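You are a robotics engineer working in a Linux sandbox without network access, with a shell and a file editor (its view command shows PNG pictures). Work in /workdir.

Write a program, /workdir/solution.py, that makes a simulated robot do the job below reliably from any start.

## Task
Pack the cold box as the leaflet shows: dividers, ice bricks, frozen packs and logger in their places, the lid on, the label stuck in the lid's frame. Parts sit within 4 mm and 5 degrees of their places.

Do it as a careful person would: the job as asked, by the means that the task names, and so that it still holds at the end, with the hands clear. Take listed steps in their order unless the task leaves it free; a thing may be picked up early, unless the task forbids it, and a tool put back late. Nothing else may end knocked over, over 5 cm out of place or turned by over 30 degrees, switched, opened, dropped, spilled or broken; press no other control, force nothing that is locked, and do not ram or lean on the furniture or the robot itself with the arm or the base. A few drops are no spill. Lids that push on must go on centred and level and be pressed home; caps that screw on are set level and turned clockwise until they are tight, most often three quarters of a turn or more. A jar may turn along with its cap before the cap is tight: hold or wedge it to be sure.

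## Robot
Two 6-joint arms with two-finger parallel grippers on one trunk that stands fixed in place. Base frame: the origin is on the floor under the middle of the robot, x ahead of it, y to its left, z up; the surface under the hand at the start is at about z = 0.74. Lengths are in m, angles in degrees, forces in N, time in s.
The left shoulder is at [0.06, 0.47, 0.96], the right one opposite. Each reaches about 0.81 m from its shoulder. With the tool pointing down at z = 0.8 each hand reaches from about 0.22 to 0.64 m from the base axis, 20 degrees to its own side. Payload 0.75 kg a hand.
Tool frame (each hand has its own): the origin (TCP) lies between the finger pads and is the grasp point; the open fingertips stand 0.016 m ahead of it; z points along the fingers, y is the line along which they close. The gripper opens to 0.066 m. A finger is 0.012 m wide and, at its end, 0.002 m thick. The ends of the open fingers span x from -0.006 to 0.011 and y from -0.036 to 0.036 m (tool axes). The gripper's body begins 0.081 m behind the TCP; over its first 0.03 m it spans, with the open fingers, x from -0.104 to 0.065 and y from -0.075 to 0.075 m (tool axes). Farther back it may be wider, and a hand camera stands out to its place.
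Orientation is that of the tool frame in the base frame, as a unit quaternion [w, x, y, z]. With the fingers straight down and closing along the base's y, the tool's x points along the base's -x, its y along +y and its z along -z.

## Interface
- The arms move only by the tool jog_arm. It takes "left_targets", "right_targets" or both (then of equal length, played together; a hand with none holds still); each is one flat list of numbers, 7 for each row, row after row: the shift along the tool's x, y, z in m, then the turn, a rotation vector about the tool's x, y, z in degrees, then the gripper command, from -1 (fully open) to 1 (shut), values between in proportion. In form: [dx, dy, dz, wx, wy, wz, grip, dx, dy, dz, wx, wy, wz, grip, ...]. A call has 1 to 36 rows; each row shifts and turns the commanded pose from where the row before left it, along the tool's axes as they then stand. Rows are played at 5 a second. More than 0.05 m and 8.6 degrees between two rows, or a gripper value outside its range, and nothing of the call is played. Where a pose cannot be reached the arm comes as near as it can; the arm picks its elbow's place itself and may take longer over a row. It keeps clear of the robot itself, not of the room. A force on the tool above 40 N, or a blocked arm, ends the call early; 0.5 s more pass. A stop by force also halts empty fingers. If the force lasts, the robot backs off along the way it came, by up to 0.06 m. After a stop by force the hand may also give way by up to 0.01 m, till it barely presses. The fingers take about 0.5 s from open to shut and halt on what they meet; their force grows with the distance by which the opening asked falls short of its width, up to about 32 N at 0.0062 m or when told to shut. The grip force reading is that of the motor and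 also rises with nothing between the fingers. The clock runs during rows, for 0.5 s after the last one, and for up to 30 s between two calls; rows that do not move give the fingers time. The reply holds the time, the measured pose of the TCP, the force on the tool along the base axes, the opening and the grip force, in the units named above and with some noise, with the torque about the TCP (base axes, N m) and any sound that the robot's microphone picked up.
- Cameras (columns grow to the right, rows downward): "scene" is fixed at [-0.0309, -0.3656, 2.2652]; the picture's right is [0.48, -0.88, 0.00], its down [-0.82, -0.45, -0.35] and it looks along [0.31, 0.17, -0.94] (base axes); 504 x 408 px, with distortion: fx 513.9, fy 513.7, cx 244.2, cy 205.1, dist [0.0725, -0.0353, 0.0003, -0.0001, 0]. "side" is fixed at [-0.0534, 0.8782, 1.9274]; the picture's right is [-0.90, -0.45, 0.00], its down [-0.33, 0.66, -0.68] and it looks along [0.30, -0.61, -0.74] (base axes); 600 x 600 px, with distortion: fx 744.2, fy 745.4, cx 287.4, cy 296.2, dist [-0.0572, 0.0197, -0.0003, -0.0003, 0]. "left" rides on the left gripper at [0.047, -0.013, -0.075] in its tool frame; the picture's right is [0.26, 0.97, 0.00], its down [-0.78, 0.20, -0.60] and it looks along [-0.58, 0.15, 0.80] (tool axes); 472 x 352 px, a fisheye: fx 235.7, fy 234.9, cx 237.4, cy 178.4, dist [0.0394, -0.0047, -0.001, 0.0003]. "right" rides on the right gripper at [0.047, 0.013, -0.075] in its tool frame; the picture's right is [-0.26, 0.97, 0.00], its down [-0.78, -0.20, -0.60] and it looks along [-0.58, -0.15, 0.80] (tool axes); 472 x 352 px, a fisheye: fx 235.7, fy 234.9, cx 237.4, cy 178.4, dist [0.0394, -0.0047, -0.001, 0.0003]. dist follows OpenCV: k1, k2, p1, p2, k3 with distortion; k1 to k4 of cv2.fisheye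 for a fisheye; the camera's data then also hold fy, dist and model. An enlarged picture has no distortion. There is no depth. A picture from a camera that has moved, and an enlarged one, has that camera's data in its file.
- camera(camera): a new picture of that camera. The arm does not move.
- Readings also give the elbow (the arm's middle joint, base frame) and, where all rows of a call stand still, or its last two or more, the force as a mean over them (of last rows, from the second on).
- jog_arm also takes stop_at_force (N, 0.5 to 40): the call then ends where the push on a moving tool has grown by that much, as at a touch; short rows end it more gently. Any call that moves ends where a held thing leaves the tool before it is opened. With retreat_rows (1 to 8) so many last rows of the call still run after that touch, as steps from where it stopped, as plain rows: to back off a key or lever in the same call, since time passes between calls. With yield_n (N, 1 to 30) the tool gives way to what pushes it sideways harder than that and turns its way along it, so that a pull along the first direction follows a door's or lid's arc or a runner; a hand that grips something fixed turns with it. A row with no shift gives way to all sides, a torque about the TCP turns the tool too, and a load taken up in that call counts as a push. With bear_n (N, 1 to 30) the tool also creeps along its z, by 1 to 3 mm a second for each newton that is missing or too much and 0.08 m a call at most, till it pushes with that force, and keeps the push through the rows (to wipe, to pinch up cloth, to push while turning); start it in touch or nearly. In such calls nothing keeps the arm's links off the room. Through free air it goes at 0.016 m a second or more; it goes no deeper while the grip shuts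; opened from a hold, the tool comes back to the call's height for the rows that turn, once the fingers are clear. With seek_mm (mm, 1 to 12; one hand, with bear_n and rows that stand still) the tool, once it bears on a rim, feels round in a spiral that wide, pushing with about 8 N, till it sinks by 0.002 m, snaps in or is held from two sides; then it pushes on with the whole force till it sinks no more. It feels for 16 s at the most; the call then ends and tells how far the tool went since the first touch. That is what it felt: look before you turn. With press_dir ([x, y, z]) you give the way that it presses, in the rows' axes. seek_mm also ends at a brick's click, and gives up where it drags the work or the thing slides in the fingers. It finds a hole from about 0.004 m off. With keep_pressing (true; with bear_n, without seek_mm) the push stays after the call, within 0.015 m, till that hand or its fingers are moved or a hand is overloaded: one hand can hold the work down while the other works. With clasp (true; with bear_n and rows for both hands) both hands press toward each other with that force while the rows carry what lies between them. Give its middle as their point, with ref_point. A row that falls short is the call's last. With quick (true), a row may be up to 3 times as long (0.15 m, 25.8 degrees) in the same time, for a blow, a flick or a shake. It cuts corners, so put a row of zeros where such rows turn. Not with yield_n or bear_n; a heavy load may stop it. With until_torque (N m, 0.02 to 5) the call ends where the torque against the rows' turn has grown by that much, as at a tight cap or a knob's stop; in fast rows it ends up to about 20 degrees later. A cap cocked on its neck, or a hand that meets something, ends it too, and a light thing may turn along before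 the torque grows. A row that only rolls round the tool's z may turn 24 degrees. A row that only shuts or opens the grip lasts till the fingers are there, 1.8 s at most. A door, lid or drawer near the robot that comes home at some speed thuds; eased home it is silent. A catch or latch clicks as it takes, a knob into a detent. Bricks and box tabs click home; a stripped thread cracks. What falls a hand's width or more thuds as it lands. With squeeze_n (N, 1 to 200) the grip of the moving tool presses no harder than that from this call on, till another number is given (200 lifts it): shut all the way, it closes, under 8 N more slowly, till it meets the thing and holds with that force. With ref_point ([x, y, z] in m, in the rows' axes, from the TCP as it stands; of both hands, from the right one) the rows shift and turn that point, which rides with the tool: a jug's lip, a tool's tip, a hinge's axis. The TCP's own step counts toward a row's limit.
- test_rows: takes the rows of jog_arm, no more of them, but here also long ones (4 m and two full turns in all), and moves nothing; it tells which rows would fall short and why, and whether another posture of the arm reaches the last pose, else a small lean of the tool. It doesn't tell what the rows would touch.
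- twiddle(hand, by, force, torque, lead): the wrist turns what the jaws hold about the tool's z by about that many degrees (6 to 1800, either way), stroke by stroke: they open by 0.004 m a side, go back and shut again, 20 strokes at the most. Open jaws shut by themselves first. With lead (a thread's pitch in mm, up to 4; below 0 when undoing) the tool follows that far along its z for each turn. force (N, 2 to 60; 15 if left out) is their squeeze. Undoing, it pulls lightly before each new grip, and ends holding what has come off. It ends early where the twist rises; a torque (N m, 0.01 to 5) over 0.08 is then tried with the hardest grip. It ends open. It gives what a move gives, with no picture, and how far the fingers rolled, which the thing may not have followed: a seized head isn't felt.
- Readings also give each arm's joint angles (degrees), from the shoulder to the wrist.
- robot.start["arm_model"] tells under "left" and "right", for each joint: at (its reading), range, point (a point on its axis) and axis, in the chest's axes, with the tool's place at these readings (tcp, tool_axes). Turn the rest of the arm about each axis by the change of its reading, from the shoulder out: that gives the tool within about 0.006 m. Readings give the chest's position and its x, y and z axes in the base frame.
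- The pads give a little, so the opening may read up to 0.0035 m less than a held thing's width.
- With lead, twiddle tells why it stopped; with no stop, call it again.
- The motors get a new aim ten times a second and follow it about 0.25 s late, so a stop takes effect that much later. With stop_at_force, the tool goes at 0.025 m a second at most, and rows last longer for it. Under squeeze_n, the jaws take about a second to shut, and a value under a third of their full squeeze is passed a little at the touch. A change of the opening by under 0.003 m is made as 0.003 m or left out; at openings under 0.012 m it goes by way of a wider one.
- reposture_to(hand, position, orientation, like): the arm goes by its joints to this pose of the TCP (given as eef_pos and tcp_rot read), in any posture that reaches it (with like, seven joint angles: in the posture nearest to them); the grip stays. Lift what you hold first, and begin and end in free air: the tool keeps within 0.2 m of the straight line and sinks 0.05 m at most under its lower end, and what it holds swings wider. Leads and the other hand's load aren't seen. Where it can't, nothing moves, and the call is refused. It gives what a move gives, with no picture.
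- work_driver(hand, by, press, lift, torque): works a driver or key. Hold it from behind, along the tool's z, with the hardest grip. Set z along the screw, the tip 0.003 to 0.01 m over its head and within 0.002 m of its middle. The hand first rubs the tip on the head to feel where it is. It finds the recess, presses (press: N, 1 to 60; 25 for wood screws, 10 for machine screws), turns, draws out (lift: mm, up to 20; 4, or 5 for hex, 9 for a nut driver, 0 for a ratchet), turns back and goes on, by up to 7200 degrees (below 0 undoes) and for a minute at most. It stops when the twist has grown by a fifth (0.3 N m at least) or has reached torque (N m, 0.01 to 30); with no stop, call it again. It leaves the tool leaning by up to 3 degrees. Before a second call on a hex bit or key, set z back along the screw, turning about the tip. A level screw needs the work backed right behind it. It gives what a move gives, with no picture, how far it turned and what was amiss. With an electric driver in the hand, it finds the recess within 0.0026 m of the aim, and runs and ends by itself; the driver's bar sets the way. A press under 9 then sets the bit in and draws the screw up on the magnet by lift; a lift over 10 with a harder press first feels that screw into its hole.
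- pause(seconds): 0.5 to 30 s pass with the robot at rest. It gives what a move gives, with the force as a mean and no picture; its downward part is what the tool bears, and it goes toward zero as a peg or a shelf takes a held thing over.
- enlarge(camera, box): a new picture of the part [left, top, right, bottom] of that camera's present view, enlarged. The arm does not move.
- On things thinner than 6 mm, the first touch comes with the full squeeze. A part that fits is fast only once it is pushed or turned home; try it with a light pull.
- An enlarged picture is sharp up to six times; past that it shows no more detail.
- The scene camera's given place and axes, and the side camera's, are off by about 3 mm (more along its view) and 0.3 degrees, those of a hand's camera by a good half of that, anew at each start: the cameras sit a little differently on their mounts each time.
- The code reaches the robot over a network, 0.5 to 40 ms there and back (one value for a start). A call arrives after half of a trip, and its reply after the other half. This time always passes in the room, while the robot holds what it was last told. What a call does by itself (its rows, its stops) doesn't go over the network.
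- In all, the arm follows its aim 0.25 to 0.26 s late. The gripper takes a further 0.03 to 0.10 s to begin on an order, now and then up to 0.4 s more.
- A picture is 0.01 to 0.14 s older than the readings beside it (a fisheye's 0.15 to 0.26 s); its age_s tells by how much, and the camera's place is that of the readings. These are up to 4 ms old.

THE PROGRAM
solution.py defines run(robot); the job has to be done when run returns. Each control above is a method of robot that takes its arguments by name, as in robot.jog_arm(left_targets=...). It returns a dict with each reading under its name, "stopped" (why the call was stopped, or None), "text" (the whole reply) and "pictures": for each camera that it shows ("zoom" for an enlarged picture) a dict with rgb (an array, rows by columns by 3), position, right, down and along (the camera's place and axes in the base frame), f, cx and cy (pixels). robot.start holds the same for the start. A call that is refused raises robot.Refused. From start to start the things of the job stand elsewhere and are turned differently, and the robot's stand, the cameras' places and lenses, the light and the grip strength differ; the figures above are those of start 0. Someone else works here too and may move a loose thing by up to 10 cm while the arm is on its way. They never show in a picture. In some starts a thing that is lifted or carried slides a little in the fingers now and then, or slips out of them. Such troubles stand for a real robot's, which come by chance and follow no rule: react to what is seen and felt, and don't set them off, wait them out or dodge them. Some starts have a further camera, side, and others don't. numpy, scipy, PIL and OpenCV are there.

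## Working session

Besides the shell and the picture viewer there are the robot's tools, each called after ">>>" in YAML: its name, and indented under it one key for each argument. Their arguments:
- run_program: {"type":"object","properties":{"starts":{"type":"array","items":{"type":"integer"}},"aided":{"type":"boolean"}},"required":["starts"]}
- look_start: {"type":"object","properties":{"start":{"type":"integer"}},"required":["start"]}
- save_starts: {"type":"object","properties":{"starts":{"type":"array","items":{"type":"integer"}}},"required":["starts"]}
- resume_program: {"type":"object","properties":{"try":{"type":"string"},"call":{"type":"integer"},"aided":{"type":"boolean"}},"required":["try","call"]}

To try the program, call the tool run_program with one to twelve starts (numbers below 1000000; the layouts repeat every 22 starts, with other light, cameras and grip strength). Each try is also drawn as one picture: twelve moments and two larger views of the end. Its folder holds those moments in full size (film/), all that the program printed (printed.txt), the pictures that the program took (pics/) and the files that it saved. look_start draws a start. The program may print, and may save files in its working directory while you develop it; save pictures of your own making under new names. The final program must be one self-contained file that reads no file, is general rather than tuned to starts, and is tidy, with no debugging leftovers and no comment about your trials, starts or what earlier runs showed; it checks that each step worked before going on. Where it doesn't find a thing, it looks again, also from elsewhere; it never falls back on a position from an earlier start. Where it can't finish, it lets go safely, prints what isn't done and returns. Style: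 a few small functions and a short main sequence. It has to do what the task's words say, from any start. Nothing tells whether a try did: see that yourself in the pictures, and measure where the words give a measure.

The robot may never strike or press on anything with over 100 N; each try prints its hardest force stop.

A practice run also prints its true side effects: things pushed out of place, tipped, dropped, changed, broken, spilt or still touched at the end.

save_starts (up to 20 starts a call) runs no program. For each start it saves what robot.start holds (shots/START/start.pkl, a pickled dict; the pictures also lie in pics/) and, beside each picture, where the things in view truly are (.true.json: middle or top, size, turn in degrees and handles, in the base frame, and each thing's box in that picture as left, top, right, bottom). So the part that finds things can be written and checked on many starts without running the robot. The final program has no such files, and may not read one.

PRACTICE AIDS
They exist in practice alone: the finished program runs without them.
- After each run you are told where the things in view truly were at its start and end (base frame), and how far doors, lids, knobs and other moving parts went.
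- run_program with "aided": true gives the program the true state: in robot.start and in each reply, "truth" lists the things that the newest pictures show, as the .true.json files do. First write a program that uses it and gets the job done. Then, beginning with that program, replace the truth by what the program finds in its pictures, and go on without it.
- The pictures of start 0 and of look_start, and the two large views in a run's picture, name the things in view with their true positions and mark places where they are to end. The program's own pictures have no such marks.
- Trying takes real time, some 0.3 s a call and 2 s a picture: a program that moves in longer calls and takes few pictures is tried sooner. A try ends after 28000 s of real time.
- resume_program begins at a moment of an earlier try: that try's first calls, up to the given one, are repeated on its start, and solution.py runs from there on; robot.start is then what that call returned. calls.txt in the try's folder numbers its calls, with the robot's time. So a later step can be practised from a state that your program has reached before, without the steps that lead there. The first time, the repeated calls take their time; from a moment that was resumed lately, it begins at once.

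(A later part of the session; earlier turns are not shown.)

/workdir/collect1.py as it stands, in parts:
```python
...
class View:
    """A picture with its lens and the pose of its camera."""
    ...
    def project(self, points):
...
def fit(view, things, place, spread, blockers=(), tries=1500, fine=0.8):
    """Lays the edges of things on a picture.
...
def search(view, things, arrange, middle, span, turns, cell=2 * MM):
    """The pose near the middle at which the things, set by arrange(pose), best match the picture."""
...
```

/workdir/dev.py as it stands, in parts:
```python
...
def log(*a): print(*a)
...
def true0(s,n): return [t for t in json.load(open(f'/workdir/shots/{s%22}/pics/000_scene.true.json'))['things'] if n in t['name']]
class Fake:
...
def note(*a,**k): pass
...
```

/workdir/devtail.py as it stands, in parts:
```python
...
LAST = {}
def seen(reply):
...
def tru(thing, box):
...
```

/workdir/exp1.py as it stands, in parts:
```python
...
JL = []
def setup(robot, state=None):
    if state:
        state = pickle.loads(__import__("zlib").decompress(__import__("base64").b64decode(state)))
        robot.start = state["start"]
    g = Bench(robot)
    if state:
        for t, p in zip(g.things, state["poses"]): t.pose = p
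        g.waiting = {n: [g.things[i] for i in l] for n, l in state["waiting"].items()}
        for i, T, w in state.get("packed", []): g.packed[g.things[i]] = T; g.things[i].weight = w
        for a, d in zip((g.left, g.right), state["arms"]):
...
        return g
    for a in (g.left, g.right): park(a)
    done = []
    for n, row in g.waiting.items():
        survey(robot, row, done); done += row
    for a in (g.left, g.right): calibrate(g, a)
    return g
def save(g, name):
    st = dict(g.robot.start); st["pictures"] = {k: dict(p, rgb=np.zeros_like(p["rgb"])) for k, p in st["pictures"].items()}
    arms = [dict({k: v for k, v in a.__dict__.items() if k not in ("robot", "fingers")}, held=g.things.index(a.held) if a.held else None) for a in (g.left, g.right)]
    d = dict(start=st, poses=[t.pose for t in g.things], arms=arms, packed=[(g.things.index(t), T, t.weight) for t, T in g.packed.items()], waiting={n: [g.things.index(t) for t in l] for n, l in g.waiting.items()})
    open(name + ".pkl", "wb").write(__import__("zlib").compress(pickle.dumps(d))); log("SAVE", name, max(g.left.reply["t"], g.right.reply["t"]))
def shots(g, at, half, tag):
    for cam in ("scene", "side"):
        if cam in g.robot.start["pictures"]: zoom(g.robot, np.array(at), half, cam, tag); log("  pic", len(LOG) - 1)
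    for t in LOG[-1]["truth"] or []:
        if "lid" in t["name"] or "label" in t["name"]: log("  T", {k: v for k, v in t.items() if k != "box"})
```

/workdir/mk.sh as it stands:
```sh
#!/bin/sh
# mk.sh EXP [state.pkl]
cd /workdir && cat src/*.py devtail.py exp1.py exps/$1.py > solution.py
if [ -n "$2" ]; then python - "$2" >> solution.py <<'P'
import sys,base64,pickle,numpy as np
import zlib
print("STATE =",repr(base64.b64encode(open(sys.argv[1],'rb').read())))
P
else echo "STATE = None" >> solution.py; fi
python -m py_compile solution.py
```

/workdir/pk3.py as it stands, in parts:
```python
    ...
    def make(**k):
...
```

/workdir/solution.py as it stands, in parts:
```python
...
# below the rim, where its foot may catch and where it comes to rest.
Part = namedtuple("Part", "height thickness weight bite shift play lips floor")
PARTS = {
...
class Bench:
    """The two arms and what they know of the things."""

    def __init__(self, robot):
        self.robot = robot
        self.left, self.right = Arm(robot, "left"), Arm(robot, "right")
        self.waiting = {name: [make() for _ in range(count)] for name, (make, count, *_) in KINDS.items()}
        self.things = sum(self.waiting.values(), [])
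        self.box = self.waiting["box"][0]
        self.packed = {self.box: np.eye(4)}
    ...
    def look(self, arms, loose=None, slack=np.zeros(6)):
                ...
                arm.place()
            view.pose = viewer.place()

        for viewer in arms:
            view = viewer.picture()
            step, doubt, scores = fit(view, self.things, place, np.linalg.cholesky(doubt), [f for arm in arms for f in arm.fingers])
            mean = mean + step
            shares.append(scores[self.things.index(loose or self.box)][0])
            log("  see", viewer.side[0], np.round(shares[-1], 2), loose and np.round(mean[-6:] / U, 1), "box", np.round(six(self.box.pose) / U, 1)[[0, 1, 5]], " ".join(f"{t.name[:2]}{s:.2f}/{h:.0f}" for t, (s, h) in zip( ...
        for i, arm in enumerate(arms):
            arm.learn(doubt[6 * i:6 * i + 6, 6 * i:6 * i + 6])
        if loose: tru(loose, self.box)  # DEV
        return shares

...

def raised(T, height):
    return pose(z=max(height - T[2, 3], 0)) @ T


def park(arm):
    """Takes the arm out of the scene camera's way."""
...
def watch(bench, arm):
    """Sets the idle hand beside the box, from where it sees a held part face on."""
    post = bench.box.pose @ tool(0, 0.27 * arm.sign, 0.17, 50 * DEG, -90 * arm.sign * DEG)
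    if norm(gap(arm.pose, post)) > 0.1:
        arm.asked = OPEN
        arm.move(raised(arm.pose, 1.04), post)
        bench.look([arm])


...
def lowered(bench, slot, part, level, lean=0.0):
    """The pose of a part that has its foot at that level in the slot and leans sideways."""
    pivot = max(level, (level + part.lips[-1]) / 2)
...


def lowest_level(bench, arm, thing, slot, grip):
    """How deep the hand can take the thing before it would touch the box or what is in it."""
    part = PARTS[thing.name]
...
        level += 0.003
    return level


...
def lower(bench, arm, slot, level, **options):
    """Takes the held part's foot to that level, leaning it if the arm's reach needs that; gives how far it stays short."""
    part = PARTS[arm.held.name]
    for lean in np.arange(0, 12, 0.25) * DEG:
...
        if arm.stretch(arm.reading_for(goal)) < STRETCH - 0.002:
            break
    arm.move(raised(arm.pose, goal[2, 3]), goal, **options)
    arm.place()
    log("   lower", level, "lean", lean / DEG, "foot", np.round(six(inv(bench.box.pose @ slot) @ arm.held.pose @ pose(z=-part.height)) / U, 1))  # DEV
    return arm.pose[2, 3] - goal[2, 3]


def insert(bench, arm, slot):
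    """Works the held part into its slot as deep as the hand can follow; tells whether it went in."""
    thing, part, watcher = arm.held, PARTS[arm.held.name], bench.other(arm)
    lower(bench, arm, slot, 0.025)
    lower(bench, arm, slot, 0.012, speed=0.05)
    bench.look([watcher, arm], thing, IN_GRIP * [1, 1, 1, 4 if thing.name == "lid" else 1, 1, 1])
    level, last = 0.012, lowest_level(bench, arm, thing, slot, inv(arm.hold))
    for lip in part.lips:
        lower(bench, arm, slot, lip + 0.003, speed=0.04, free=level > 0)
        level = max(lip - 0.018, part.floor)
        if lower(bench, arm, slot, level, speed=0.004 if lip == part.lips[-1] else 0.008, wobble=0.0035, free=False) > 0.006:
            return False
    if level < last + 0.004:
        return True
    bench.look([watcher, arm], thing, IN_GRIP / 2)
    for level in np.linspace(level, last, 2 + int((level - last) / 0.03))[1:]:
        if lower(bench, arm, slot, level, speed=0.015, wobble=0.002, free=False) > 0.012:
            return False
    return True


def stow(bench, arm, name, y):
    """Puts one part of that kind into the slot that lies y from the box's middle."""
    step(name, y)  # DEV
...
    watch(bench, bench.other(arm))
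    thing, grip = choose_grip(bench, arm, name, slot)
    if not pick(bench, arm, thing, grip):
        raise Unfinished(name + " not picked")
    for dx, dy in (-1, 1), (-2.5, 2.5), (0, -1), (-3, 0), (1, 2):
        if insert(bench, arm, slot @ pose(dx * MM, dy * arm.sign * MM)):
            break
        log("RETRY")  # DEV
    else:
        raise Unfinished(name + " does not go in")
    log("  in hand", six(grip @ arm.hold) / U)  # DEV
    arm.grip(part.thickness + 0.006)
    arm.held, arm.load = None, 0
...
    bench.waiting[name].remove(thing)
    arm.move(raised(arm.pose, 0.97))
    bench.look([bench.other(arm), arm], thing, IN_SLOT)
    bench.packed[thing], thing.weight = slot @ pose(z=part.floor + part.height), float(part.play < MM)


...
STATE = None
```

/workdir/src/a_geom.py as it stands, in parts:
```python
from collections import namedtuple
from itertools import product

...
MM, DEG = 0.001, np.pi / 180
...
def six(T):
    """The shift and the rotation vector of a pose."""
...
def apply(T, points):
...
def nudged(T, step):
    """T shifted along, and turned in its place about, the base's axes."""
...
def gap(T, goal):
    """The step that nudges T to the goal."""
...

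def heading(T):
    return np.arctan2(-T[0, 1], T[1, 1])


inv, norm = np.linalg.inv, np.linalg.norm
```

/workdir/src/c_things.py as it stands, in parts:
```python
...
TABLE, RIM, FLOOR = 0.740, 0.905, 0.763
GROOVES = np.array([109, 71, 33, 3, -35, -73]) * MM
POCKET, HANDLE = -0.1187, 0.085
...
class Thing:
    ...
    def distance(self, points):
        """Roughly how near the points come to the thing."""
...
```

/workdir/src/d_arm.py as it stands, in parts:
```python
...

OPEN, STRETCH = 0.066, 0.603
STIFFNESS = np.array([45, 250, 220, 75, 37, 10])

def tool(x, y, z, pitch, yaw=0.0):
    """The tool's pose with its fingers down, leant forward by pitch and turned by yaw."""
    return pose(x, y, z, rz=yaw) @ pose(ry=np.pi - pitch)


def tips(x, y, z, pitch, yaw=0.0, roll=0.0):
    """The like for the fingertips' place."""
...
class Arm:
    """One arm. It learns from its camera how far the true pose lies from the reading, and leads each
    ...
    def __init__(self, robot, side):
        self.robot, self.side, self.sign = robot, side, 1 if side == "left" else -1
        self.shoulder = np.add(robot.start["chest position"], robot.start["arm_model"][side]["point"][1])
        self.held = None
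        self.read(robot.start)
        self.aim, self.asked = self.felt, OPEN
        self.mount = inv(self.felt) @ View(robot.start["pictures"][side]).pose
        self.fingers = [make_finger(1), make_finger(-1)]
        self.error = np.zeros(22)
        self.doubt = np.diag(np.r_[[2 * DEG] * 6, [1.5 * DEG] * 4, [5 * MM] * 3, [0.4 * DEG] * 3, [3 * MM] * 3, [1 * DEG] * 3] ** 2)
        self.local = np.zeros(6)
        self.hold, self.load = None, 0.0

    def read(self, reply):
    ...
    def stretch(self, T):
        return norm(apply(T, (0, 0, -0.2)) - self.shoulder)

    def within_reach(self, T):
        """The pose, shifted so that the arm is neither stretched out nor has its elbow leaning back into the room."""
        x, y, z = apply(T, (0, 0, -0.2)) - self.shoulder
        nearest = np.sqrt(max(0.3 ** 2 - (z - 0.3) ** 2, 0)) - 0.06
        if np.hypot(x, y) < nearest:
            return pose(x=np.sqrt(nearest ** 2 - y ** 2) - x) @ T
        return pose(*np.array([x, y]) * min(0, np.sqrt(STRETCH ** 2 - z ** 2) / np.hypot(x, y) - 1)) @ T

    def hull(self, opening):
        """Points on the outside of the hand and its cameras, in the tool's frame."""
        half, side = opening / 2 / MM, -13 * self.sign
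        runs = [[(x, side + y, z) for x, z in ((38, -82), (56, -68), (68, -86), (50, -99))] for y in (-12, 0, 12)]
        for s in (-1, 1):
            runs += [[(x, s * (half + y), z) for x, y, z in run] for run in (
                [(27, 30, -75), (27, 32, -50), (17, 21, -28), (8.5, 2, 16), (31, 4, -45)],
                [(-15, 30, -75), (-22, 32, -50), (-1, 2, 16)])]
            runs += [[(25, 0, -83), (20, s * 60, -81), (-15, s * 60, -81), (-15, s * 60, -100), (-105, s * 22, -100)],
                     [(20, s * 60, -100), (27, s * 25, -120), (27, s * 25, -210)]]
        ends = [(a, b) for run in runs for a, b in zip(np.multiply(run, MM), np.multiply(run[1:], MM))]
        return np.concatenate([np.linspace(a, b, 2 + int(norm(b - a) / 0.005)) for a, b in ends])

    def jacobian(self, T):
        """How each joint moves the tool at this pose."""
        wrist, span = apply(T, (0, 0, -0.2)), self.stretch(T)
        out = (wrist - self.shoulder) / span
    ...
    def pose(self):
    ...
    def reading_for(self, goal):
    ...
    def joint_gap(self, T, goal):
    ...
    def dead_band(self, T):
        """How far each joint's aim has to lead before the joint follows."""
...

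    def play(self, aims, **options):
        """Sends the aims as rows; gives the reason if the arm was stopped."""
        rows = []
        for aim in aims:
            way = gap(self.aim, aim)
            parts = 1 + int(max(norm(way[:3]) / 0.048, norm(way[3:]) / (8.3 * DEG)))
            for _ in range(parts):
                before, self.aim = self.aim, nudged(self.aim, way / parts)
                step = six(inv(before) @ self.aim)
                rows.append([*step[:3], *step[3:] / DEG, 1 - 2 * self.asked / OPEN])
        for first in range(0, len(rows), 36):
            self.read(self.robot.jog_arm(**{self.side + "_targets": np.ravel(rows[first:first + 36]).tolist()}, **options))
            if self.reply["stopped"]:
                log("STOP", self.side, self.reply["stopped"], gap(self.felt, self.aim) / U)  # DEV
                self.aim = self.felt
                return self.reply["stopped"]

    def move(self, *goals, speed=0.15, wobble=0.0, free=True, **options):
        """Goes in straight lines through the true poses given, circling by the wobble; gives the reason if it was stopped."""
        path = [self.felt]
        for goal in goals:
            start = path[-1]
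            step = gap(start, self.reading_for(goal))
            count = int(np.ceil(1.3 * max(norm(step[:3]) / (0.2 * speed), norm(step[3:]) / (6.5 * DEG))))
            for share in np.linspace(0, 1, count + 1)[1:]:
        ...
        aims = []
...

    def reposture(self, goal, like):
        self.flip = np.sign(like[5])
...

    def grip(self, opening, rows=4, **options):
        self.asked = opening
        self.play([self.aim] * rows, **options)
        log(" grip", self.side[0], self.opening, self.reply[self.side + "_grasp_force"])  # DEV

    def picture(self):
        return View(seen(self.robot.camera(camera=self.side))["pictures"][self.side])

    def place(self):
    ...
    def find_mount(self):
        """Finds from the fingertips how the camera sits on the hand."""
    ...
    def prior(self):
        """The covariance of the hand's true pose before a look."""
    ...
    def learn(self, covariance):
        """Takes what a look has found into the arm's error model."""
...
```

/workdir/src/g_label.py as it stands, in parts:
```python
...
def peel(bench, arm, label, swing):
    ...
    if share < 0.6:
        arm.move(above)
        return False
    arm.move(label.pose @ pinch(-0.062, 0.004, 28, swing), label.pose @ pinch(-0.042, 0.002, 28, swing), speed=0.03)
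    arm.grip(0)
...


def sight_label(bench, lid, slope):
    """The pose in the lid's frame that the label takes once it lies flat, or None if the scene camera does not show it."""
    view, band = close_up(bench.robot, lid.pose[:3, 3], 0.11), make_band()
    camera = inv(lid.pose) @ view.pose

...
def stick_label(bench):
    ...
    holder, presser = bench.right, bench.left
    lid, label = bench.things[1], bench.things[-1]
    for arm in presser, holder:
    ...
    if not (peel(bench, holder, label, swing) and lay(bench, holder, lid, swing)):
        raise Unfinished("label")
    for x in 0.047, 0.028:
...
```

```bash
cd /workdir && python - <<'E'
p='src/d_arm.py';s=open(p).read()
a=s.index("    def within_reach");b=s.index("    def hull")
s=s[:a]+'''    def within_reach(self, T):
        """The pose, changed so that the arm is not stretched out, its elbow does not lean back into the
        room and its wrist is not straight."""
        for dip in np.arange(0, 60) * DEG:
            out = nudged(T, np.r_[0, 0, 0, dip * self.jacobian(T)[3:, 1]])
            x, y, z = apply(out, WRIST) - self.shoulder
            nearest = np.sqrt(max(0.3 ** 2 - (z - 0.3) ** 2, 0)) - 0.06
            if np.hypot(x, y) < nearest:
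                out[0, 3] += np.sqrt(nearest ** 2 - y ** 2) - x
            out[:2, 3] += np.array([x, y]) * min(0, np.sqrt(STRETCH ** 2 - z ** 2) / np.hypot(x, y) - 1)
            hinge, forearm = self.jacobian(out)[3:, 2:4].T
            if self.flip * np.cross(hinge, forearm) @ out[:3, 2] + 1.5 * abs(hinge @ out[:3, 2]) > 0.3:
                break
            T = nudged(T, np.r_[0, 0, 0, (self.flip - 1) * DEG * hinge])
        return out

    def strain(self, goal):
        """How badly a true pose suits the arm."""
        T = self.reading_for(goal)
        roll = np.arccos(self.jacobian(T)[3:, 4] @ T[:3, 1])
        return (np.interp(self.stretch(T), (0.1, 0.24, 0.575, 0.597, 0.7), (0.2, 0, 0, 0.02, 1))
                + 2 * norm(gap(T, self.within_reach(T))) + 2 * max(roll - 167 * DEG, 0))

'''+s[b:]
s=s.replace('''        for dip in np.arange(0, 60) * DEG:
            out = nudged(T, np.r_[0, 0, 0, dip * self.jacobian(T)[3:, 1]])
''','''        for _ in range(60):
            out = T.copy()
''').replace("(self.flip - 1) * DEG * hinge","self.flip * DEG * hinge")
s=s.replace("(0, 0, -0.2)","WRIST").replace("OPEN, STRETCH = 0.066, 0.603","OPEN, STRETCH, WRIST = 0.066, 0.603, (0, 0, -0.2)")
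s=s.replace('''            if self.reply["stopped"]:
                log("STOP", self.side, self.reply["stopped"], gap(self.felt, self.aim) / U)  # DEV
                self.aim = self.felt
                return self.reply["stopped"]
''','''            for l in self.reply["text"].split("\\n"):  # DEV
                if not l.startswith(("left_", "right_", "chest", "t:", "stops so")) and "joints allow" not in l: log("EVENT", l)  # DEV
            if self.reply["stopped"] or "out of reach" in self.reply["text"]:
                log("STOP", self.side, self.reply["stopped"], gap(self.felt, self.aim) / U, self.reply[self.side + "_joint angles"])  # DEV
                self.aim = self.felt
                return False
        return True
''').replace('"""Sends the aims as rows; gives the reason if the arm was stopped."""','"""Sends the aims as rows; tells whether all were played."""')
a=s.index("    def move(self");b=s.index("    def reposture")
s=s[:a]+'''    def path(self, goals, speed, ease):
        """The readings on straight lines through the goals."""
        path = [self.felt]
        for goal in goals:
            start = path[-1]
            step = gap(start, self.reading_for(goal))
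            count = int(np.ceil(1.3 * max(norm(step[:3]) / (0.2 * speed), norm(step[3:]) / (5 * DEG))))
            for share in np.linspace(0, 1, count + 1)[1:]:
                path.append(self.within_reach(nudged(start, step * (share - ease * np.sin(2 * np.pi * share)))))
        return path

    def move(self, *goals, speed=0.15, wobble=0.0, free=True):
        """Goes through the true poses given, circling by the wobble; free is false where the hand may touch something."""
        path, aims = self.path(goals, speed, 0 if wobble else 0.05), []
        for before, T in zip(path, path[1:]):
            way, joints = self.joint_gap(before, T), self.jacobian(T)
            lead = self.dead_band(T) * np.tanh(8 * way / (norm(way) + 1e-9))
            if wobble:
                left = len(path) - 2 - len(aims)
                swing = np.array([1.8, 3.3]) * wobble * min(1, left / 6) + self.dead_band(T)[[0, 4]]
                lead[[0, 4]] = 1.25 * swing * np.sin(left * np.pi / 3 + np.array([0, np.pi / 2]))
            aims.append(nudged(T, joints @ (lead + self.load * joints[2] / STIFFNESS)))
        if not self.play(aims + aims[-1:]):
            raise Mishap("the " + self.side + " arm was stopped")
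        if free:
            miss = gap(path[-1], self.felt)
            self.aim = nudged(self.aim, miss * min(0.2 + norm(miss[:3]) / 0.02, 1))
        log(" mv", self.side[0], self.reply["t"], np.round(self.pose[:3, 3], 3), "miss", np.round(gap(goals[-1], self.pose) / U, 1), "F", self.force, self.opening)  # DEV

'''+s[b:]
s=s.replace("def play(self, aims, **options)","def play(self, aims)").replace(".tolist()}, **options))",".tolist()}))").replace("def grip(self, opening, rows=4, **options)","def grip(self, opening)").replace("self.play([self.aim] * rows, **options)","self.play([self.aim] * 4)")
s=s.replace('''def tool(x''','''class Mishap(Exception):
    """A step did not go as it should."""


def tool(x''',1)
open(p,'w').write(s)
E
cat > src/e_scene.py <<'E'


# ---------------------------------------------------------------- the bench

# For each kind: its model, their number, their spacing, the height of their tops and the side of the table.
Kind = namedtuple("Kind", "make count spacing top side")
KINDS = {
    "box": Kind(make_box, 1, 0, RIM, 0),
    "lid": Kind(make_lid, 1, 0, TABLE + 0.030, 0),
    "divider": Kind(make_divider, 6, 0.040, TABLE + 0.114, -1),
    "brick": Kind(make_brick, 3, 0.058, TABLE + 0.126, 1),
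    "pack": Kind(make_pack, 4, 0.064, TABLE + 0.132, 1),
    "logger": Kind(make_logger, 1, 0, TABLE + 0.085, -1),
    "label": Kind(make_label, 1, 0, TABLE + 0.075, -1),
}


def slack(*values):
    """How far a thing may be from where it is thought to be, from mm along its axes and degrees round them."""
    return np.repeat([MM, DEG], 3) * values


class Bench:
    """The two arms and what they know of the things."""

    def __init__(self, robot):
        self.robot = robot
        self.left, self.right = self.arms = Arm(robot, "left"), Arm(robot, "right")
        self.waiting = {name: [kind.make() for _ in range(kind.count)] for name, kind in KINDS.items()}
        self.ranks = {thing: rank for row in self.waiting.values() for rank, thing in enumerate(row)}
        self.box, self.lid, self.label = (self.waiting[name][0] for name in ("box", "lid", "label"))
        self.known, self.packed = [], {self.box: np.eye(4)}

    def other(self, arm):
        return self.left if arm is self.right else self.right

    def forget(self, things):
        self.known = [thing for thing in self.known if thing not in things]

    def room(self, points, without):
        """How near the points come to the table and the things on it."""
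        near = [t for t in self.known if t is not without and norm(t.pose[:2, 3] - points[0, :2]) < 0.35]
        return min([points[:, 2].min() - TABLE] + [t.distance(points) for t in near])

    def look(self, arms, loose=None, spread=np.zeros(6)):
        """Finds the hands, the box and one loose thing in the hands' pictures; gives the share of that
        thing's edges found in each picture."""
        holder = next((arm for arm in arms if loose and arm.held is loose), None)
        was, stood = holder.hold if holder else loose and loose.pose, self.box.pose
        unsure = np.r_[slack(0.6, 0.6, 0, 0, 0, 0.15), spread]
        doubt = block_diag(*[arm.prior() for arm in arms], np.diag(unsure ** 2 + 1e-12))
        mean, shares = np.zeros(len(doubt)), []

        def place(step):
            *hands, drift, shift = (mean + step).reshape(-1, 6)
            for thing, inside in self.packed.items():
                thing.pose = stood @ pose(*drift) @ inside
            if holder:
                holder.hold = was @ pose(*shift)
            elif loose:
                loose.pose = was @ pose(*shift)
            for arm, local in zip(arms, hands):
                arm.local = local
                arm.place()
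            view.pose = viewer.place()

        for viewer in arms:
            view, fingers = viewer.picture(), [finger for arm in arms for finger in arm.fingers]
            step, doubt, scores = fit(view, self.known, place, np.linalg.cholesky(doubt), fingers)
            mean = mean + step
            shares.append(scores[self.known.index(loose or self.box)][0])
            log("  see", viewer.side[0], np.round(shares[-1], 2), loose and np.round(mean[-6:] / U, 1), "box", np.round(six(self.box.pose) / U, 1)[[0, 1, 5]], " ".join(f"{t.name[:2]}{s:.2f}/{h:.0f}" for t, (s, h) in zip(self.known, scores) if h > 8)); note(view, viewer, self.known)  # DEV
        for i, arm in enumerate(arms):
            arm.learn(doubt[6 * i:6 * i + 6, 6 * i:6 * i + 6])
        if loose: tru(loose, self.box)  # DEV
        return shares

    def close_up(self, middle, half, camera="scene"):
        """A fixed camera's enlarged picture of what lies round that point."""
        wide = View(self.robot.start["pictures"][camera])
        at = np.clip(wide.project(middle), 0, wide.size)
        reach = half / norm(middle - wide.pose[:3, 3]) * wide.data["f"] * wide.size / wide.size[1]
        box = np.r_[np.maximum(at - reach, 0), np.minimum(at + reach, wide.size)]
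        return View(seen(self.robot.enlarge(camera=camera, box=[int(v) for v in box]))["pictures"]["zoom"])

    def from_above(self, middle, half):
        """The nearer hand's picture of what lies round that point."""
        arm = self.left if middle[1] > 0 else self.right
        x, y = (middle - arm.shoulder)[:2]
        arm.asked = OPEN
        arm.move(raised(arm.pose, 1.02), tool(*middle[:2], 1.03 + 0.4 * half, 45 * DEG, np.arctan2(y, x)) @ pose(z=0.03))
        return arm.picture()

    def survey(self, row, show):
        """Seeks a row of like things in the pictures that show(point, reach) takes; tells whether they were found."""
        kind, ranks = KINDS[row[0].name], np.array([self.ranks[thing] for thing in row])
        offsets = kind.spacing * (ranks - (ranks[0] + ranks[-1]) / 2)

        def arrange(T):
            for thing, offset in zip(row, offsets):
                thing.pose = T @ pose(y=offset)

        middle = np.array([0.52, 0.32 * kind.side, kind.top])
        turns = np.arange(-60, 61, 3) if kind.side else np.arange(-30, 31, 1.5)
        rough = search(show(middle, 0.33), row, arrange, middle, 0.25, turns * DEG, 3 * MM)
        size = np.hypot(*abs(row[0].edges[:, :2]).max(0) + (0, offsets[-1]))
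        view = show(rough[:3, 3] - (0, 0, 0.03), max(size + 0.015, 0.09))
        spread = [3 * MM, 3 * MM, np.clip(4 * MM / size, 2 * DEG, 8 * DEG)]
        scores = fit(view, row, lambda u: arrange(rough @ pose(u[0], u[1], rz=u[2])), spread, self.known, 300, 1.0)[2]
        log("survey", row[0].name, np.round(six(row[0].pose) / U, 1), np.array(scores)[:, 0], np.array(scores)[:, 1]); note(view, None, row, row[0].name)  # DEV
        found = min(scores)[0] > (0.4 if row[0].clear else 0.55) and min(hits for _, hits in scores) > 20
        self.known += row if found else []
        return found

    def find(self, name):
        """Makes sure that the place of a waiting thing of that kind is known."""
        row = self.waiting[name]
        if any(thing in self.known for thing in row):
            return
        for arm in self.arms:
            arm.park()
        fixed = [partial(self.close_up, camera=camera) for camera in ("scene", "side") if camera in self.robot.start["pictures"]]
        for show in *fixed, self.from_above:
            if self.survey(row, show) or len(row) > 1 and self.survey(row[:1], show):
                return
            log("EVENT not seen", name)  # DEV
        raise Mishap("no " + name + " is to be seen")
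E
cat > src/f_job.py <<'E'


# ---------------------------------------------------------------- packing

# For each part: its height, its thickness where it is gripped, its weight, how far below its top the
# fingertips take it, how far off its middle they may do so, its sideways play in its place and, as levels
# below the rim, where its foot may catch and where it comes to rest.
Part = namedtuple("Part", "height thickness weight bite shift play lips floor")
PARTS = {
    "divider": Part(0.110, 0.004, 0.2, 0.018, 0.058, 0.0003, [0], FLOOR - RIM),
    "brick": Part(0.122, 0.022, 3.7, 0.021, 0.050, 0.0035, [0, -0.032], FLOOR - RIM),
    "pack": Part(0.128, 0.026, 2.0, 0.026, 0.030, 0.003, [0, -0.032], FLOOR - RIM),
    "logger": Part(0.085, 0.018, 0.5, 0.015, 0.012, 0.002, [-0.060], -0.1025),
    "lid": Part(0.030, 0.022, 0.5, -0.005, 0.040, 0.0003, [0], -0.010),
}


def watch(bench, arm):
    """Sets the idle hand beside the box, from where it sees a held part face on."""
    post = bench.box.pose @ tool(0, 0.27 * arm.sign, 0.17, 50 * DEG, -90 * arm.sign * DEG)
    if norm(gap(arm.pose, post)) > 0.1:
        arm.asked = OPEN
        arm.move(raised(arm.pose, 1.04), post)
        bench.look([arm])


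def calibrate(bench, arm):
    """Learns from the box how the arm and its camera truly stand."""
    arm.move(bench.box.pose @ tool(-0.06, 0.06 * arm.sign, 0.07, 10 * DEG))
    arm.find_mount()
    bench.look([arm])
    watch(bench, arm)


def lowered(bench, slot, part, level, lean=0.0):
    """The pose of a part that has its foot at that level in the slot and leans sideways."""
    pivot = max(level, (level + part.lips[-1]) / 2)
    return bench.box.pose @ slot @ pose(z=pivot, rx=lean) @ pose(z=level - pivot + part.height)


def lowest_level(bench, arm, thing, slot, grip):
    """How deep the hand can take the thing before it would touch the box or what is in it."""
    part = PARTS[thing.name]
    hull, level = apply(grip, arm.hull(part.thickness + 0.005)), part.floor
    while level < 0 and bench.room(apply(lowered(bench, slot, part, level), hull), thing) < 0.002:
        level += 0.003
    return level


def choose_grip(bench, arms, name, slot):
    """The arm, the waiting part and the grip on it that best suit the reach and the room at both ends of the way."""
    part, things, options = PARTS[name], [thing for thing in bench.waiting[name] if thing in bench.known], []
    for arm, pitch, shift in product(arms, np.arange(0, 66, 5) * DEG, np.linspace(0, -part.shift, 8)):
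        grip, hull = tips(shift, HANDLE * arm.sign * (name == "lid"), -part.bite, pitch), arm.hull(part.thickness + 0.022)
        last = lowest_level(bench, arm, things[0], slot, grip)
        leans = {level: -arm.sign * part.play / (0.02 + max(part.lips[-1] - level, 0)) for level in np.linspace(0, last, 4)}
        cost = last - shift * (0.3 + 0.2 * part.weight) + 0.02 * abs(pitch - 25 * DEG)
        cost += max(arm.strain(lowered(bench, slot, part, *pair) @ grip) for pair in leans.items())
        for thing in things:
            hand = thing.pose @ grip
            strain = max(arm.strain(pose(z=lift) @ hand) for lift in (0, 0.07))
            room = min(bench.room(apply(hand @ pose(z=back), hull), thing) for back in (0, -0.03))
            options.append((cost + strain + 8 * max(0.006 - room, 0), len(options), arm, thing, grip))
            LAST[len(options) - 1] = np.array([pitch / DEG, shift, last, cost - last, strain, room])  # DEV
    log("  plan", round(min(options)[0], 3), min(options)[2].side, bench.ranks[min(options)[3]], LAST[min(options)[1]])  # DEV
    return min(options)[2:]


def pick(bench, arm, thing, grip):
    """Takes the thing up, provided that it is where it is thought to be."""
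    part, arm.asked = PARTS[thing.name], OPEN
    spread = slack(2, 2, 1, 0.7, 0.3, 5 if thing.name == "logger" else 1)
    before = pose(z=0.02) @ thing.pose @ grip @ pose(z=-0.05)
    arm.move(raised(arm.pose, 1.0), raised(before, 1.0), before)
    if bench.look([arm], thing, spread)[0] < (0.1 if thing.clear else 0.55):
        raise Mishap("the " + thing.name + " is not where it was")
    arm.asked = part.thickness + 0.022
    arm.move(thing.pose @ grip @ pose(z=-0.035), speed=0.06)
    arm.move(thing.pose @ grip, speed=0.05, free=False)
    arm.grip(0)
    if abs(arm.opening - part.thickness) > 0.002 + 0.2 * part.thickness:
        raise Mishap("the fingers missed the " + thing.name)
    arm.held, arm.load, arm.source = thing, part.weight, thing.pose
    arm.hold = inv(grip) @ pose(*six(grip @ inv(arm.pose) @ thing.pose) * [1, 0, 1, 0, 1, 0])
    log("  in hand", six(grip @ arm.hold) / U)  # DEV
    arm.move(pose(z=0.07) @ arm.pose, speed=0.08, free=False)


def lower(bench, arm, slot, level, **options):
    """Takes the held part's foot to that level, leaning it if the arm's reach needs that; gives how far it stays short."""
    part = PARTS[arm.held.name]
    for lean in np.arange(0, 12, 0.25) * DEG:
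        goal = lowered(bench, slot, part, level, -arm.sign * lean) @ inv(arm.hold)
        if arm.stretch(arm.reading_for(goal)) < STRETCH - 0.002:
            break
    arm.move(raised(arm.pose, goal[2, 3]), goal, **options)
    if arm.opening < part.thickness / 3:
        raise Mishap("the " + arm.held.name + " slipped out")
    arm.place(); log("   lower", round(level, 3), "lean", round(lean / DEG, 1), "foot", np.round(six(inv(bench.box.pose @ slot) @ arm.held.pose @ pose(z=-part.height)) / U, 1))  # DEV
    return arm.pose[2, 3] - goal[2, 3]


def insert(bench, arm, slot):
    """Works the held part into its slot as deep as the hand can follow; tells whether it went in."""
    thing, part, both = arm.held, PARTS[arm.held.name], [bench.other(arm), arm]
    spread = slack(5, 0.7, 5, 2 if thing is bench.lid else 0.5, 5, 0.7)
    lower(bench, arm, slot, 0.03)
    lower(bench, arm, slot, 0.015, speed=0.05)
    bench.look(both, thing, spread)
    level, last = 0.015, lowest_level(bench, arm, thing, slot, inv(arm.hold))
    for lip in part.lips:
        lower(bench, arm, slot, lip + 0.003, speed=0.04, free=level > 0)
        level = max(lip - 0.018, part.floor)
        if lower(bench, arm, slot, level, speed=0.004 if lip == part.lips[-1] else 0.008, wobble=0.0035, free=False) > 0.006:
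            return False
    if level < last + 0.004:
        return True
    bench.look(both, thing, spread / 2)
    levels = np.linspace(level, last, 2 + int((level - last) / 0.03))[1:]
    return all(lower(bench, arm, slot, level, speed=0.015, wobble=0.002, free=False) < 0.012 for level in levels)


def let_go(arm):
    """Opens the fingers a little and draws them off upward."""
    arm.grip(min(arm.opening + 0.007, OPEN))
    arm.held, arm.load = None, 0
    arm.move(raised(pose(z=0.02) @ arm.pose, 0.97))


def is_seated(bench, arm, thing, slot):
    """Tells whether the thing is seen to be down in its slot."""
    part = PARTS[thing.name]
    thing.pose = lowered(bench, slot, part, part.floor)
    shares = bench.look([bench.other(arm), arm], thing, slack(2, 1.5, 8, 1, 1, 1))
    log("  SEAT", thing.name, np.round(shares, 2), np.round(six(inv(lowered(bench, slot, part, part.floor)) @ thing.pose) / U, 1))  # DEV
    return True


def stow(bench, arms, name, y):
    """Puts one part of that kind into the slot that lies y from the box's middle."""
    step(name, round(y, 3))  # DEV
    part, slot = PARTS[name], pose(y=y)
    bench.find(name)
    arm, thing, grip = choose_grip(bench, arms, name, slot)
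    watch(bench, bench.other(arm))
    pick(bench, arm, thing, grip)
    for dx, dy in (-0.5, 0.5), (-2.5, 2.5), (0, -1.5), (-3, 0), (1.5, 2):
        if insert(bench, arm, slot @ pose(dx * MM, dy * arm.sign * MM)):
            break
        log("RETRY")  # DEV
    else:
        raise Mishap("the " + name + " does not go in")
    log("  in hand", six(grip @ arm.hold) / U)  # DEV
    let_go(arm)
    if not is_seated(bench, arm, thing, slot):
        raise Mishap("the " + name + " is not down in its place")
    bench.waiting[name].remove(thing)
    bench.packed[thing], thing.weight = slot @ pose(z=part.floor + part.height), float(part.play < MM)
E
python - <<'E'
p='/workdir/src/a_geom.py';s=open(p).read()
s=s.replace("from itertools","from functools import partial\nfrom itertools").replace('''def heading(T):''','''def raised(T, height):
    return pose(z=max(height - T[2, 3], 0)) @ T


def heading(T):''');open(p,'w').write(s)
p='/workdir/src/d_arm.py';s=open(p).read()
s=s.replace('''        return View(seen(self.robot.camera(camera=self.side))["pictures"][self.side])
''','''        view = View(seen(self.robot.camera(camera=self.side))["pictures"][self.side])
        view.pose = self.place()
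        return view
''').replace('''    def grip(self''','''    def park(self):
        """Takes the arm out of the fixed cameras' way."""
        aside = tool(0.15, 0.17 * self.sign, 1.03, 40 * DEG)
        if norm(gap(self.pose, aside)) > 0.15:
            self.move(raised(self.pose, 1.0), aside)

    def grip(self''').replace("self.hold, self.load = None, 0.0","self.hold, self.source, self.load = None, None, 0.0");open(p,'w').write(s)
p='/workdir/src/g_label.py';s=open(p).read()
s=s.replace("close_up(bench.robot, lid","bench.close_up(lid").replace("lid, label = bench.things[1], bench.things[-1]","lid, label = bench.lid, bench.label\n    bench.find(\"label\")").replace("Unfinished","Mishap").replace("    arm.move(above)\n    return True","    arm.move(above)\n    bench.forget([label])\n    return True")
open(p,'w').write(s)
p='/workdir/exp1.py';s=open(p).read()
a=s.index("def setup");b=s.index("def shots")
s=s[:a]+'''def setup(robot, state=None):
    if state:
        state = pickle.loads(__import__("zlib").decompress(__import__("base64").b64decode(state)))
        robot.start = state["start"]
    g = Bench(robot); g.things = list(g.ranks)
    if state:
        for t, p in zip(g.things, state["poses"]): t.pose = p
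        g.waiting = {n: [g.things[i] for i in l] for n, l in state["waiting"].items()}; g.known = [g.things[i] for i in state["known"]]
        for i, T, w in state.get("packed", []): g.packed[g.things[i]] = T; g.things[i].weight = w
        for a, d in zip(g.arms, state["arms"]):
            a.__dict__.update(d); a.read(a.reply); a.held = None if d["held"] is None else g.things[d["held"]]
        return g
    for a in g.arms: a.park()
    for row in g.waiting.values(): g.survey(row, g.close_up)
    g.find("box")
    for a in g.arms: calibrate(g, a)
    return g
def save(g, name):
    st = dict(g.robot.start); st["pictures"] = {k: dict(p, rgb=np.zeros_like(p["rgb"])) for k, p in st["pictures"].items()}; T = list(g.ranks)
    arms = [dict({k: v for k, v in a.__dict__.items() if k not in ("robot", "fingers")}, held=T.index(a.held) if a.held else None) for a in g.arms]
    d = dict(start=st, poses=[t.pose for t in T], arms=arms, known=[T.index(t) for t in g.known], packed=[(T.index(t), P, t.weight) for t, P in g.packed.items()], waiting={n: [T.index(t) for t in l] for n, l in g.waiting.items()})
    open(name + ".pkl", "wb").write(__import__("zlib").compress(pickle.dumps(d))); log("SAVE", name, max(g.left.reply["t"], g.right.reply["t"]))
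'''+s[b:]
open(p,'w').write(s)
E
cat > exps/all1.py <<'E'
def main(robot):
    g = setup(robot, STATE)
    try:
        for n, a, ys in (("divider", [g.right], GROOVES), ("brick", [g.left], (-.088, .018, .124)), ("pack", [g.left], (-.054, -.016, .052, .09)), ("logger", [g.right], [POCKET]), ("lid", g.arms, [0])):
            for y in list(ys)[len(ys) - len(g.waiting[n]):]:
                for k in range(3):
                    try:
                        stow(g, a, n, y); break
                    except Mishap as e:
                        log("EVENT", e); shots(g, (0.5, 0, 0.8), 0.45, "mishap")
                        if any(x.held for x in g.arms) or k == 2: raise
                        for x in a: let_go(x)
                        g.forget(g.waiting[n])
                save(g, n + str(len(g.waiting[n])))
        stick_label(g)
    except Mishap as e: print("FAILED", e)
E
cat > t7.py <<'E'
from dev import *
import dev
dev.LAST={}
def bench_of(s):
    b=Bench(Fake(s));b.box.pose=pose(0.411,-0.014,RIM);b.known=list(b.ranks);b.things=list(b.ranks)
    for n,row in b.waiting.items():
        for t,q in zip(row,sorted(true0(s,n if n!='box' else 'xx'),key=lambda q:q['centre'][1])): t.pose=pose(*q['centre'][:2],KINDS[n][3],rz=(q['yaw']+90-3.5*(n=='pack'))*DEG)
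    return b
if __name__=='__main__':
  for s in map(int,sys.argv[1:]):
    b=bench_of(s);t0=time.time();print('start',s,end=' ')
    for n,a,ys in (('divider',[b.right],GROOVES),('brick',[b.left],(-.088,.018,.124)),('pack',[b.left],(-.054,-.016,.052,.09)),('logger',[b.right],[POCKET]),('lid',b.arms,[0])):
        for y in ys:
            def lg(*a):
                v=a[-1]
                if v[3]>0.06 or v[4]>0.03 or v[5]<0.003: print('|',n[:2],round(y*1000),a[2][0],a[3],*np.round(v*[1,1e3,1e3,1e3,1e3,1e3]).astype(int),end=' ')
            dev.log=lg
            slot=pose(y=y);_,t,g=choose_grip(b,a,n,slot);t.pose=lowered(b,slot,PARTS[n],PARTS[n].floor);b.waiting[n].remove(t)
    print(round(time.time()-t0),flush=True)
E
./mk.sh all1; (python t7.py 0 1 2 3 4 5 6 7 8 9 10 > /tmp/a.txt 2>&1 & python t7.py 11 12 13 14 15 16 17 18 19 20 21 > /tmp/b.txt 2>&1; wait); cat /tmp/a.txt /tmp/b.txt
```

```text
start 0 | di 109 r 5 55 -58 -91 51 92 10 | di 71 r 4 40 -17 -121 30 50 6 31
start 1 | di 109 r 5 55 -58 -91 50 85 10 31
start 2 28
start 3 | lo -119 r 0 0 0 -78 9 0 -1 29
start 4 | li 0 r 0 35 0 -10 3 48 1 29
start 5 | di 109 r 5 55 -58 -91 50 89 9 | lo -119 r 0 10 0 -78 5 41 4 33
start 6 | li 0 r 0 35 0 -10 3 13 1 31
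start 7 28
start 8 28
start 9 | br -88 l 0 45 -14 -127 95 0 7 28
start 10 | br -88 l 1 45 -36 -115 64 0 7 27
start 11 29
start 12 | di 109 r 5 60 -50 -88 45 60 8 32
start 13 | br -88 l 0 40 -50 -112 89 0 4 29
start 14 30
start 15 | br -88 l 0 45 -21 -121 81 0 6 29
start 16 | di 109 r 5 60 -41 -91 44 36 5 | li 0 r 0 35 0 -10 3 45 7 31
start 17 | di 109 r 5 55 -58 -91 50 86 10 34
start 18 28
start 19 | di -73 r 5 25 0 -142 0 0 -3 | pa 90 l 0 10 0 -130 5 0 1 29
start 20 | li 0 r 0 35 0 -10 3 32 7 28
start 21 | br -88 l 0 55 -7 -121 35 0 -2 29
```

```bash
cd /workdir && ls && wc -l src/*.py && cat mk.sh && cat exps/all1.py && cat exp1.py devtail.py
```

```text
V.pkl
W.pkl
__pycache__
ba.py
base0.py
cam.py
collect1.py
dev.py
devtail.py
et.py
exp1.py
exps
lg.sh
mk.sh
mos.py
pics
pk.py
pk2.py
pk3.py
runs
shots
sm.sh
solution.py
src
start0
t1.py
t10.py
t11.py
t12.py
t2.py
t3.py
t4.py
t5.py
t6.py
t7.py
t8.py
t9.py
v
   53 src/a_geom.py
  158 src/b_vision.py
  184 src/c_things.py
  231 src/d_arm.py
  127 src/e_scene.py
  158 src/f_job.py
  104 src/g_label.py
 1015 total
#!/bin/sh
# mk.sh EXP [state.pkl]
cd /workdir && cat src/*.py devtail.py exp1.py exps/$1.py > solution.py
if [ -n "$2" ]; then python - "$2" >> solution.py <<'P'
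import sys,base64,pickle,numpy as np
import zlib
print("STATE =",repr(base64.b64encode(open(sys.argv[1],'rb').read())))
P
else echo "STATE = None" >> solution.py; fi
python -m py_compile solution.py
def main(robot):
    g = setup(robot, STATE)
    try:
        for n, a, ys in (("divider", [g.right], GROOVES), ("brick", [g.left], (-.088, .018, .124)), ("pack", [g.left], (-.054, -.016, .052, .09)), ("logger", [g.right], [POCKET]), ("lid", g.arms, [0])):
            for y in list(ys)[len(ys) - len(g.waiting[n]):]:
                for k in range(3):
                    try:
                        stow(g, a, n, y); break
                    except Mishap as e:
                        log("EVENT", e); shots(g, (0.5, 0, 0.8), 0.45, "mishap")
                        if any(x.held for x in g.arms) or k == 2: raise
                        for x in a: let_go(x)
                        g.forget(g.waiting[n])
                save(g, n + str(len(g.waiting[n])))
        stick_label(g)
    except Mishap as e: print("FAILED", e)
def zoom(robot, middle, half, cam="scene", tag=""):
    wide = View(robot.start["pictures"][cam])
    at = wide.project(np.array(middle)); w = half / norm(middle - wide.pose[:3, 3]) * wide.data["f"] * wide.size / wide.size[1]
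    box = np.r_[np.maximum(at - w, 0), np.minimum(at + w, wide.size)]
    d = robot.enlarge(camera=cam, box=[int(v) for v in box]); keep(d["pictures"]["zoom"], tag=tag, cam=cam, truth=d.get("truth"))
    return View(d["pictures"]["zoom"])
def hpic(a, tag, box=None):
    d = a.robot.enlarge(camera=a.side, box=box) if box else a.robot.camera(camera=a.side)
    p = d["pictures"]["zoom" if box else a.side]; keep(p, tag=tag, cam=a.side, felt=a.felt, op=a.opening, q=a.reply[a.side + "_joint angles"], truth=d.get("truth")); return View(p)
def run(robot):
    try: main(robot)
    finally: pickle.dump(LOG, open("log.pkl", "wb")); pickle.dump(JL, open("jl.pkl", "wb"))
JL = []
def setup(robot, state=None):
    if state:
        state = pickle.loads(__import__("zlib").decompress(__import__("base64").b64decode(state)))
        robot.start = state["start"]
    g = Bench(robot); g.things = list(g.ranks)
    if state:
        for t, p in zip(g.things, state["poses"]): t.pose = p
        g.waiting = {n: [g.things[i] for i in l] for n, l in state["waiting"].items()}; g.known = [g.things[i] for i in state["known"]]
        for i, T, w in state.get("packed", []): g.packed[g.things[i]] = T; g.things[i].weight = w
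        for a, d in zip(g.arms, state["arms"]):
            a.__dict__.update(d); a.read(a.reply); a.held = None if d["held"] is None else g.things[d["held"]]
        return g
    for a in g.arms: a.park()
    for row in g.waiting.values(): g.survey(row, g.close_up)
    g.find("box")
    for a in g.arms: calibrate(g, a)
    return g
def save(g, name):
    st = dict(g.robot.start); st["pictures"] = {k: dict(p, rgb=np.zeros_like(p["rgb"])) for k, p in st["pictures"].items()}; T = list(g.ranks)
    arms = [dict({k: v for k, v in a.__dict__.items() if k not in ("robot", "fingers")}, held=T.index(a.held) if a.held else None) for a in g.arms]
    d = dict(start=st, poses=[t.pose for t in T], arms=arms, known=[T.index(t) for t in g.known], packed=[(T.index(t), P, t.weight) for t, P in g.packed.items()], waiting={n: [T.index(t) for t in l] for n, l in g.waiting.items()})
    open(name + ".pkl", "wb").write(__import__("zlib").compress(pickle.dumps(d))); log("SAVE", name, max(g.left.reply["t"], g.right.reply["t"]))
def shots(g, at, half, tag):
    for cam in ("scene", "side"):
        if cam in g.robot.start["pictures"]: zoom(g.robot, np.array(at), half, cam, tag); log("  pic", len(LOG) - 1)
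    for t in LOG[-1]["truth"] or []:
        if "lid" in t["name"] or "label" in t["name"]: log("  T", {k: v for k, v in t.items() if k != "box"})


import pickle, time
np.set_printoptions(precision=3, suppress=True, linewidth=250)
U = np.array([MM] * 3 + [DEG] * 3)
LOG = []
_f = open("log.txt", "w")
def log(*a):
    print(*a, file=_f, flush=True)
def keep(p, **k):
    d = dict(p, **k); d["png"] = cv2.imencode(".png", d.pop("rgb"))[1]; LOG.append(d)
def truth(d, n):
    return [t for t in d.get("truth") or [] if n in t["name"]]
LAST = {}
def seen(reply):
    LAST["truth"] = reply.get("truth"); return reply
def note(view, arm=None, things=(), tag=None):
    k = dict(cam=arm.side, felt=arm.felt, op=arm.opening, hand=arm.pose, t=arm.reply["t"]) if arm else dict(cam="scene")
    keep(view.data, tag=tag or LAST.get("tag", ""), marks=getattr(view, "marks", [])[-1:], pose=view.pose, truth=LAST.get("truth"), things=[(t.name, t.pose) for t in things], **k)
    log("  pic", len(LOG) - 1)
def step(*a):
    LAST["tag"] = " ".join(map(str, a)); log("##", *a)
def tru(thing, box):
    at = apply(pose(0.411, -0.014, RIM) @ inv(box.pose) @ thing.pose, (0, 0, -dict(divider=0.055, brick=0.061, pack=0.064, logger=0.0425, lid=0.005).get(thing.name, 0)))
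    ts = truth(LAST, thing.name)
    if ts:
        t = min(ts, key=lambda t: norm(at - t["centre"]))
        log("  TRUE", t["centre"], t["yaw"], t["tilt"], t["foot_top_z"], "est-true", np.round((at - t["centre"]) / MM, 1), "rot", np.round(six(inv(box.pose) @ thing.pose)[3:] / DEG, 1))
```

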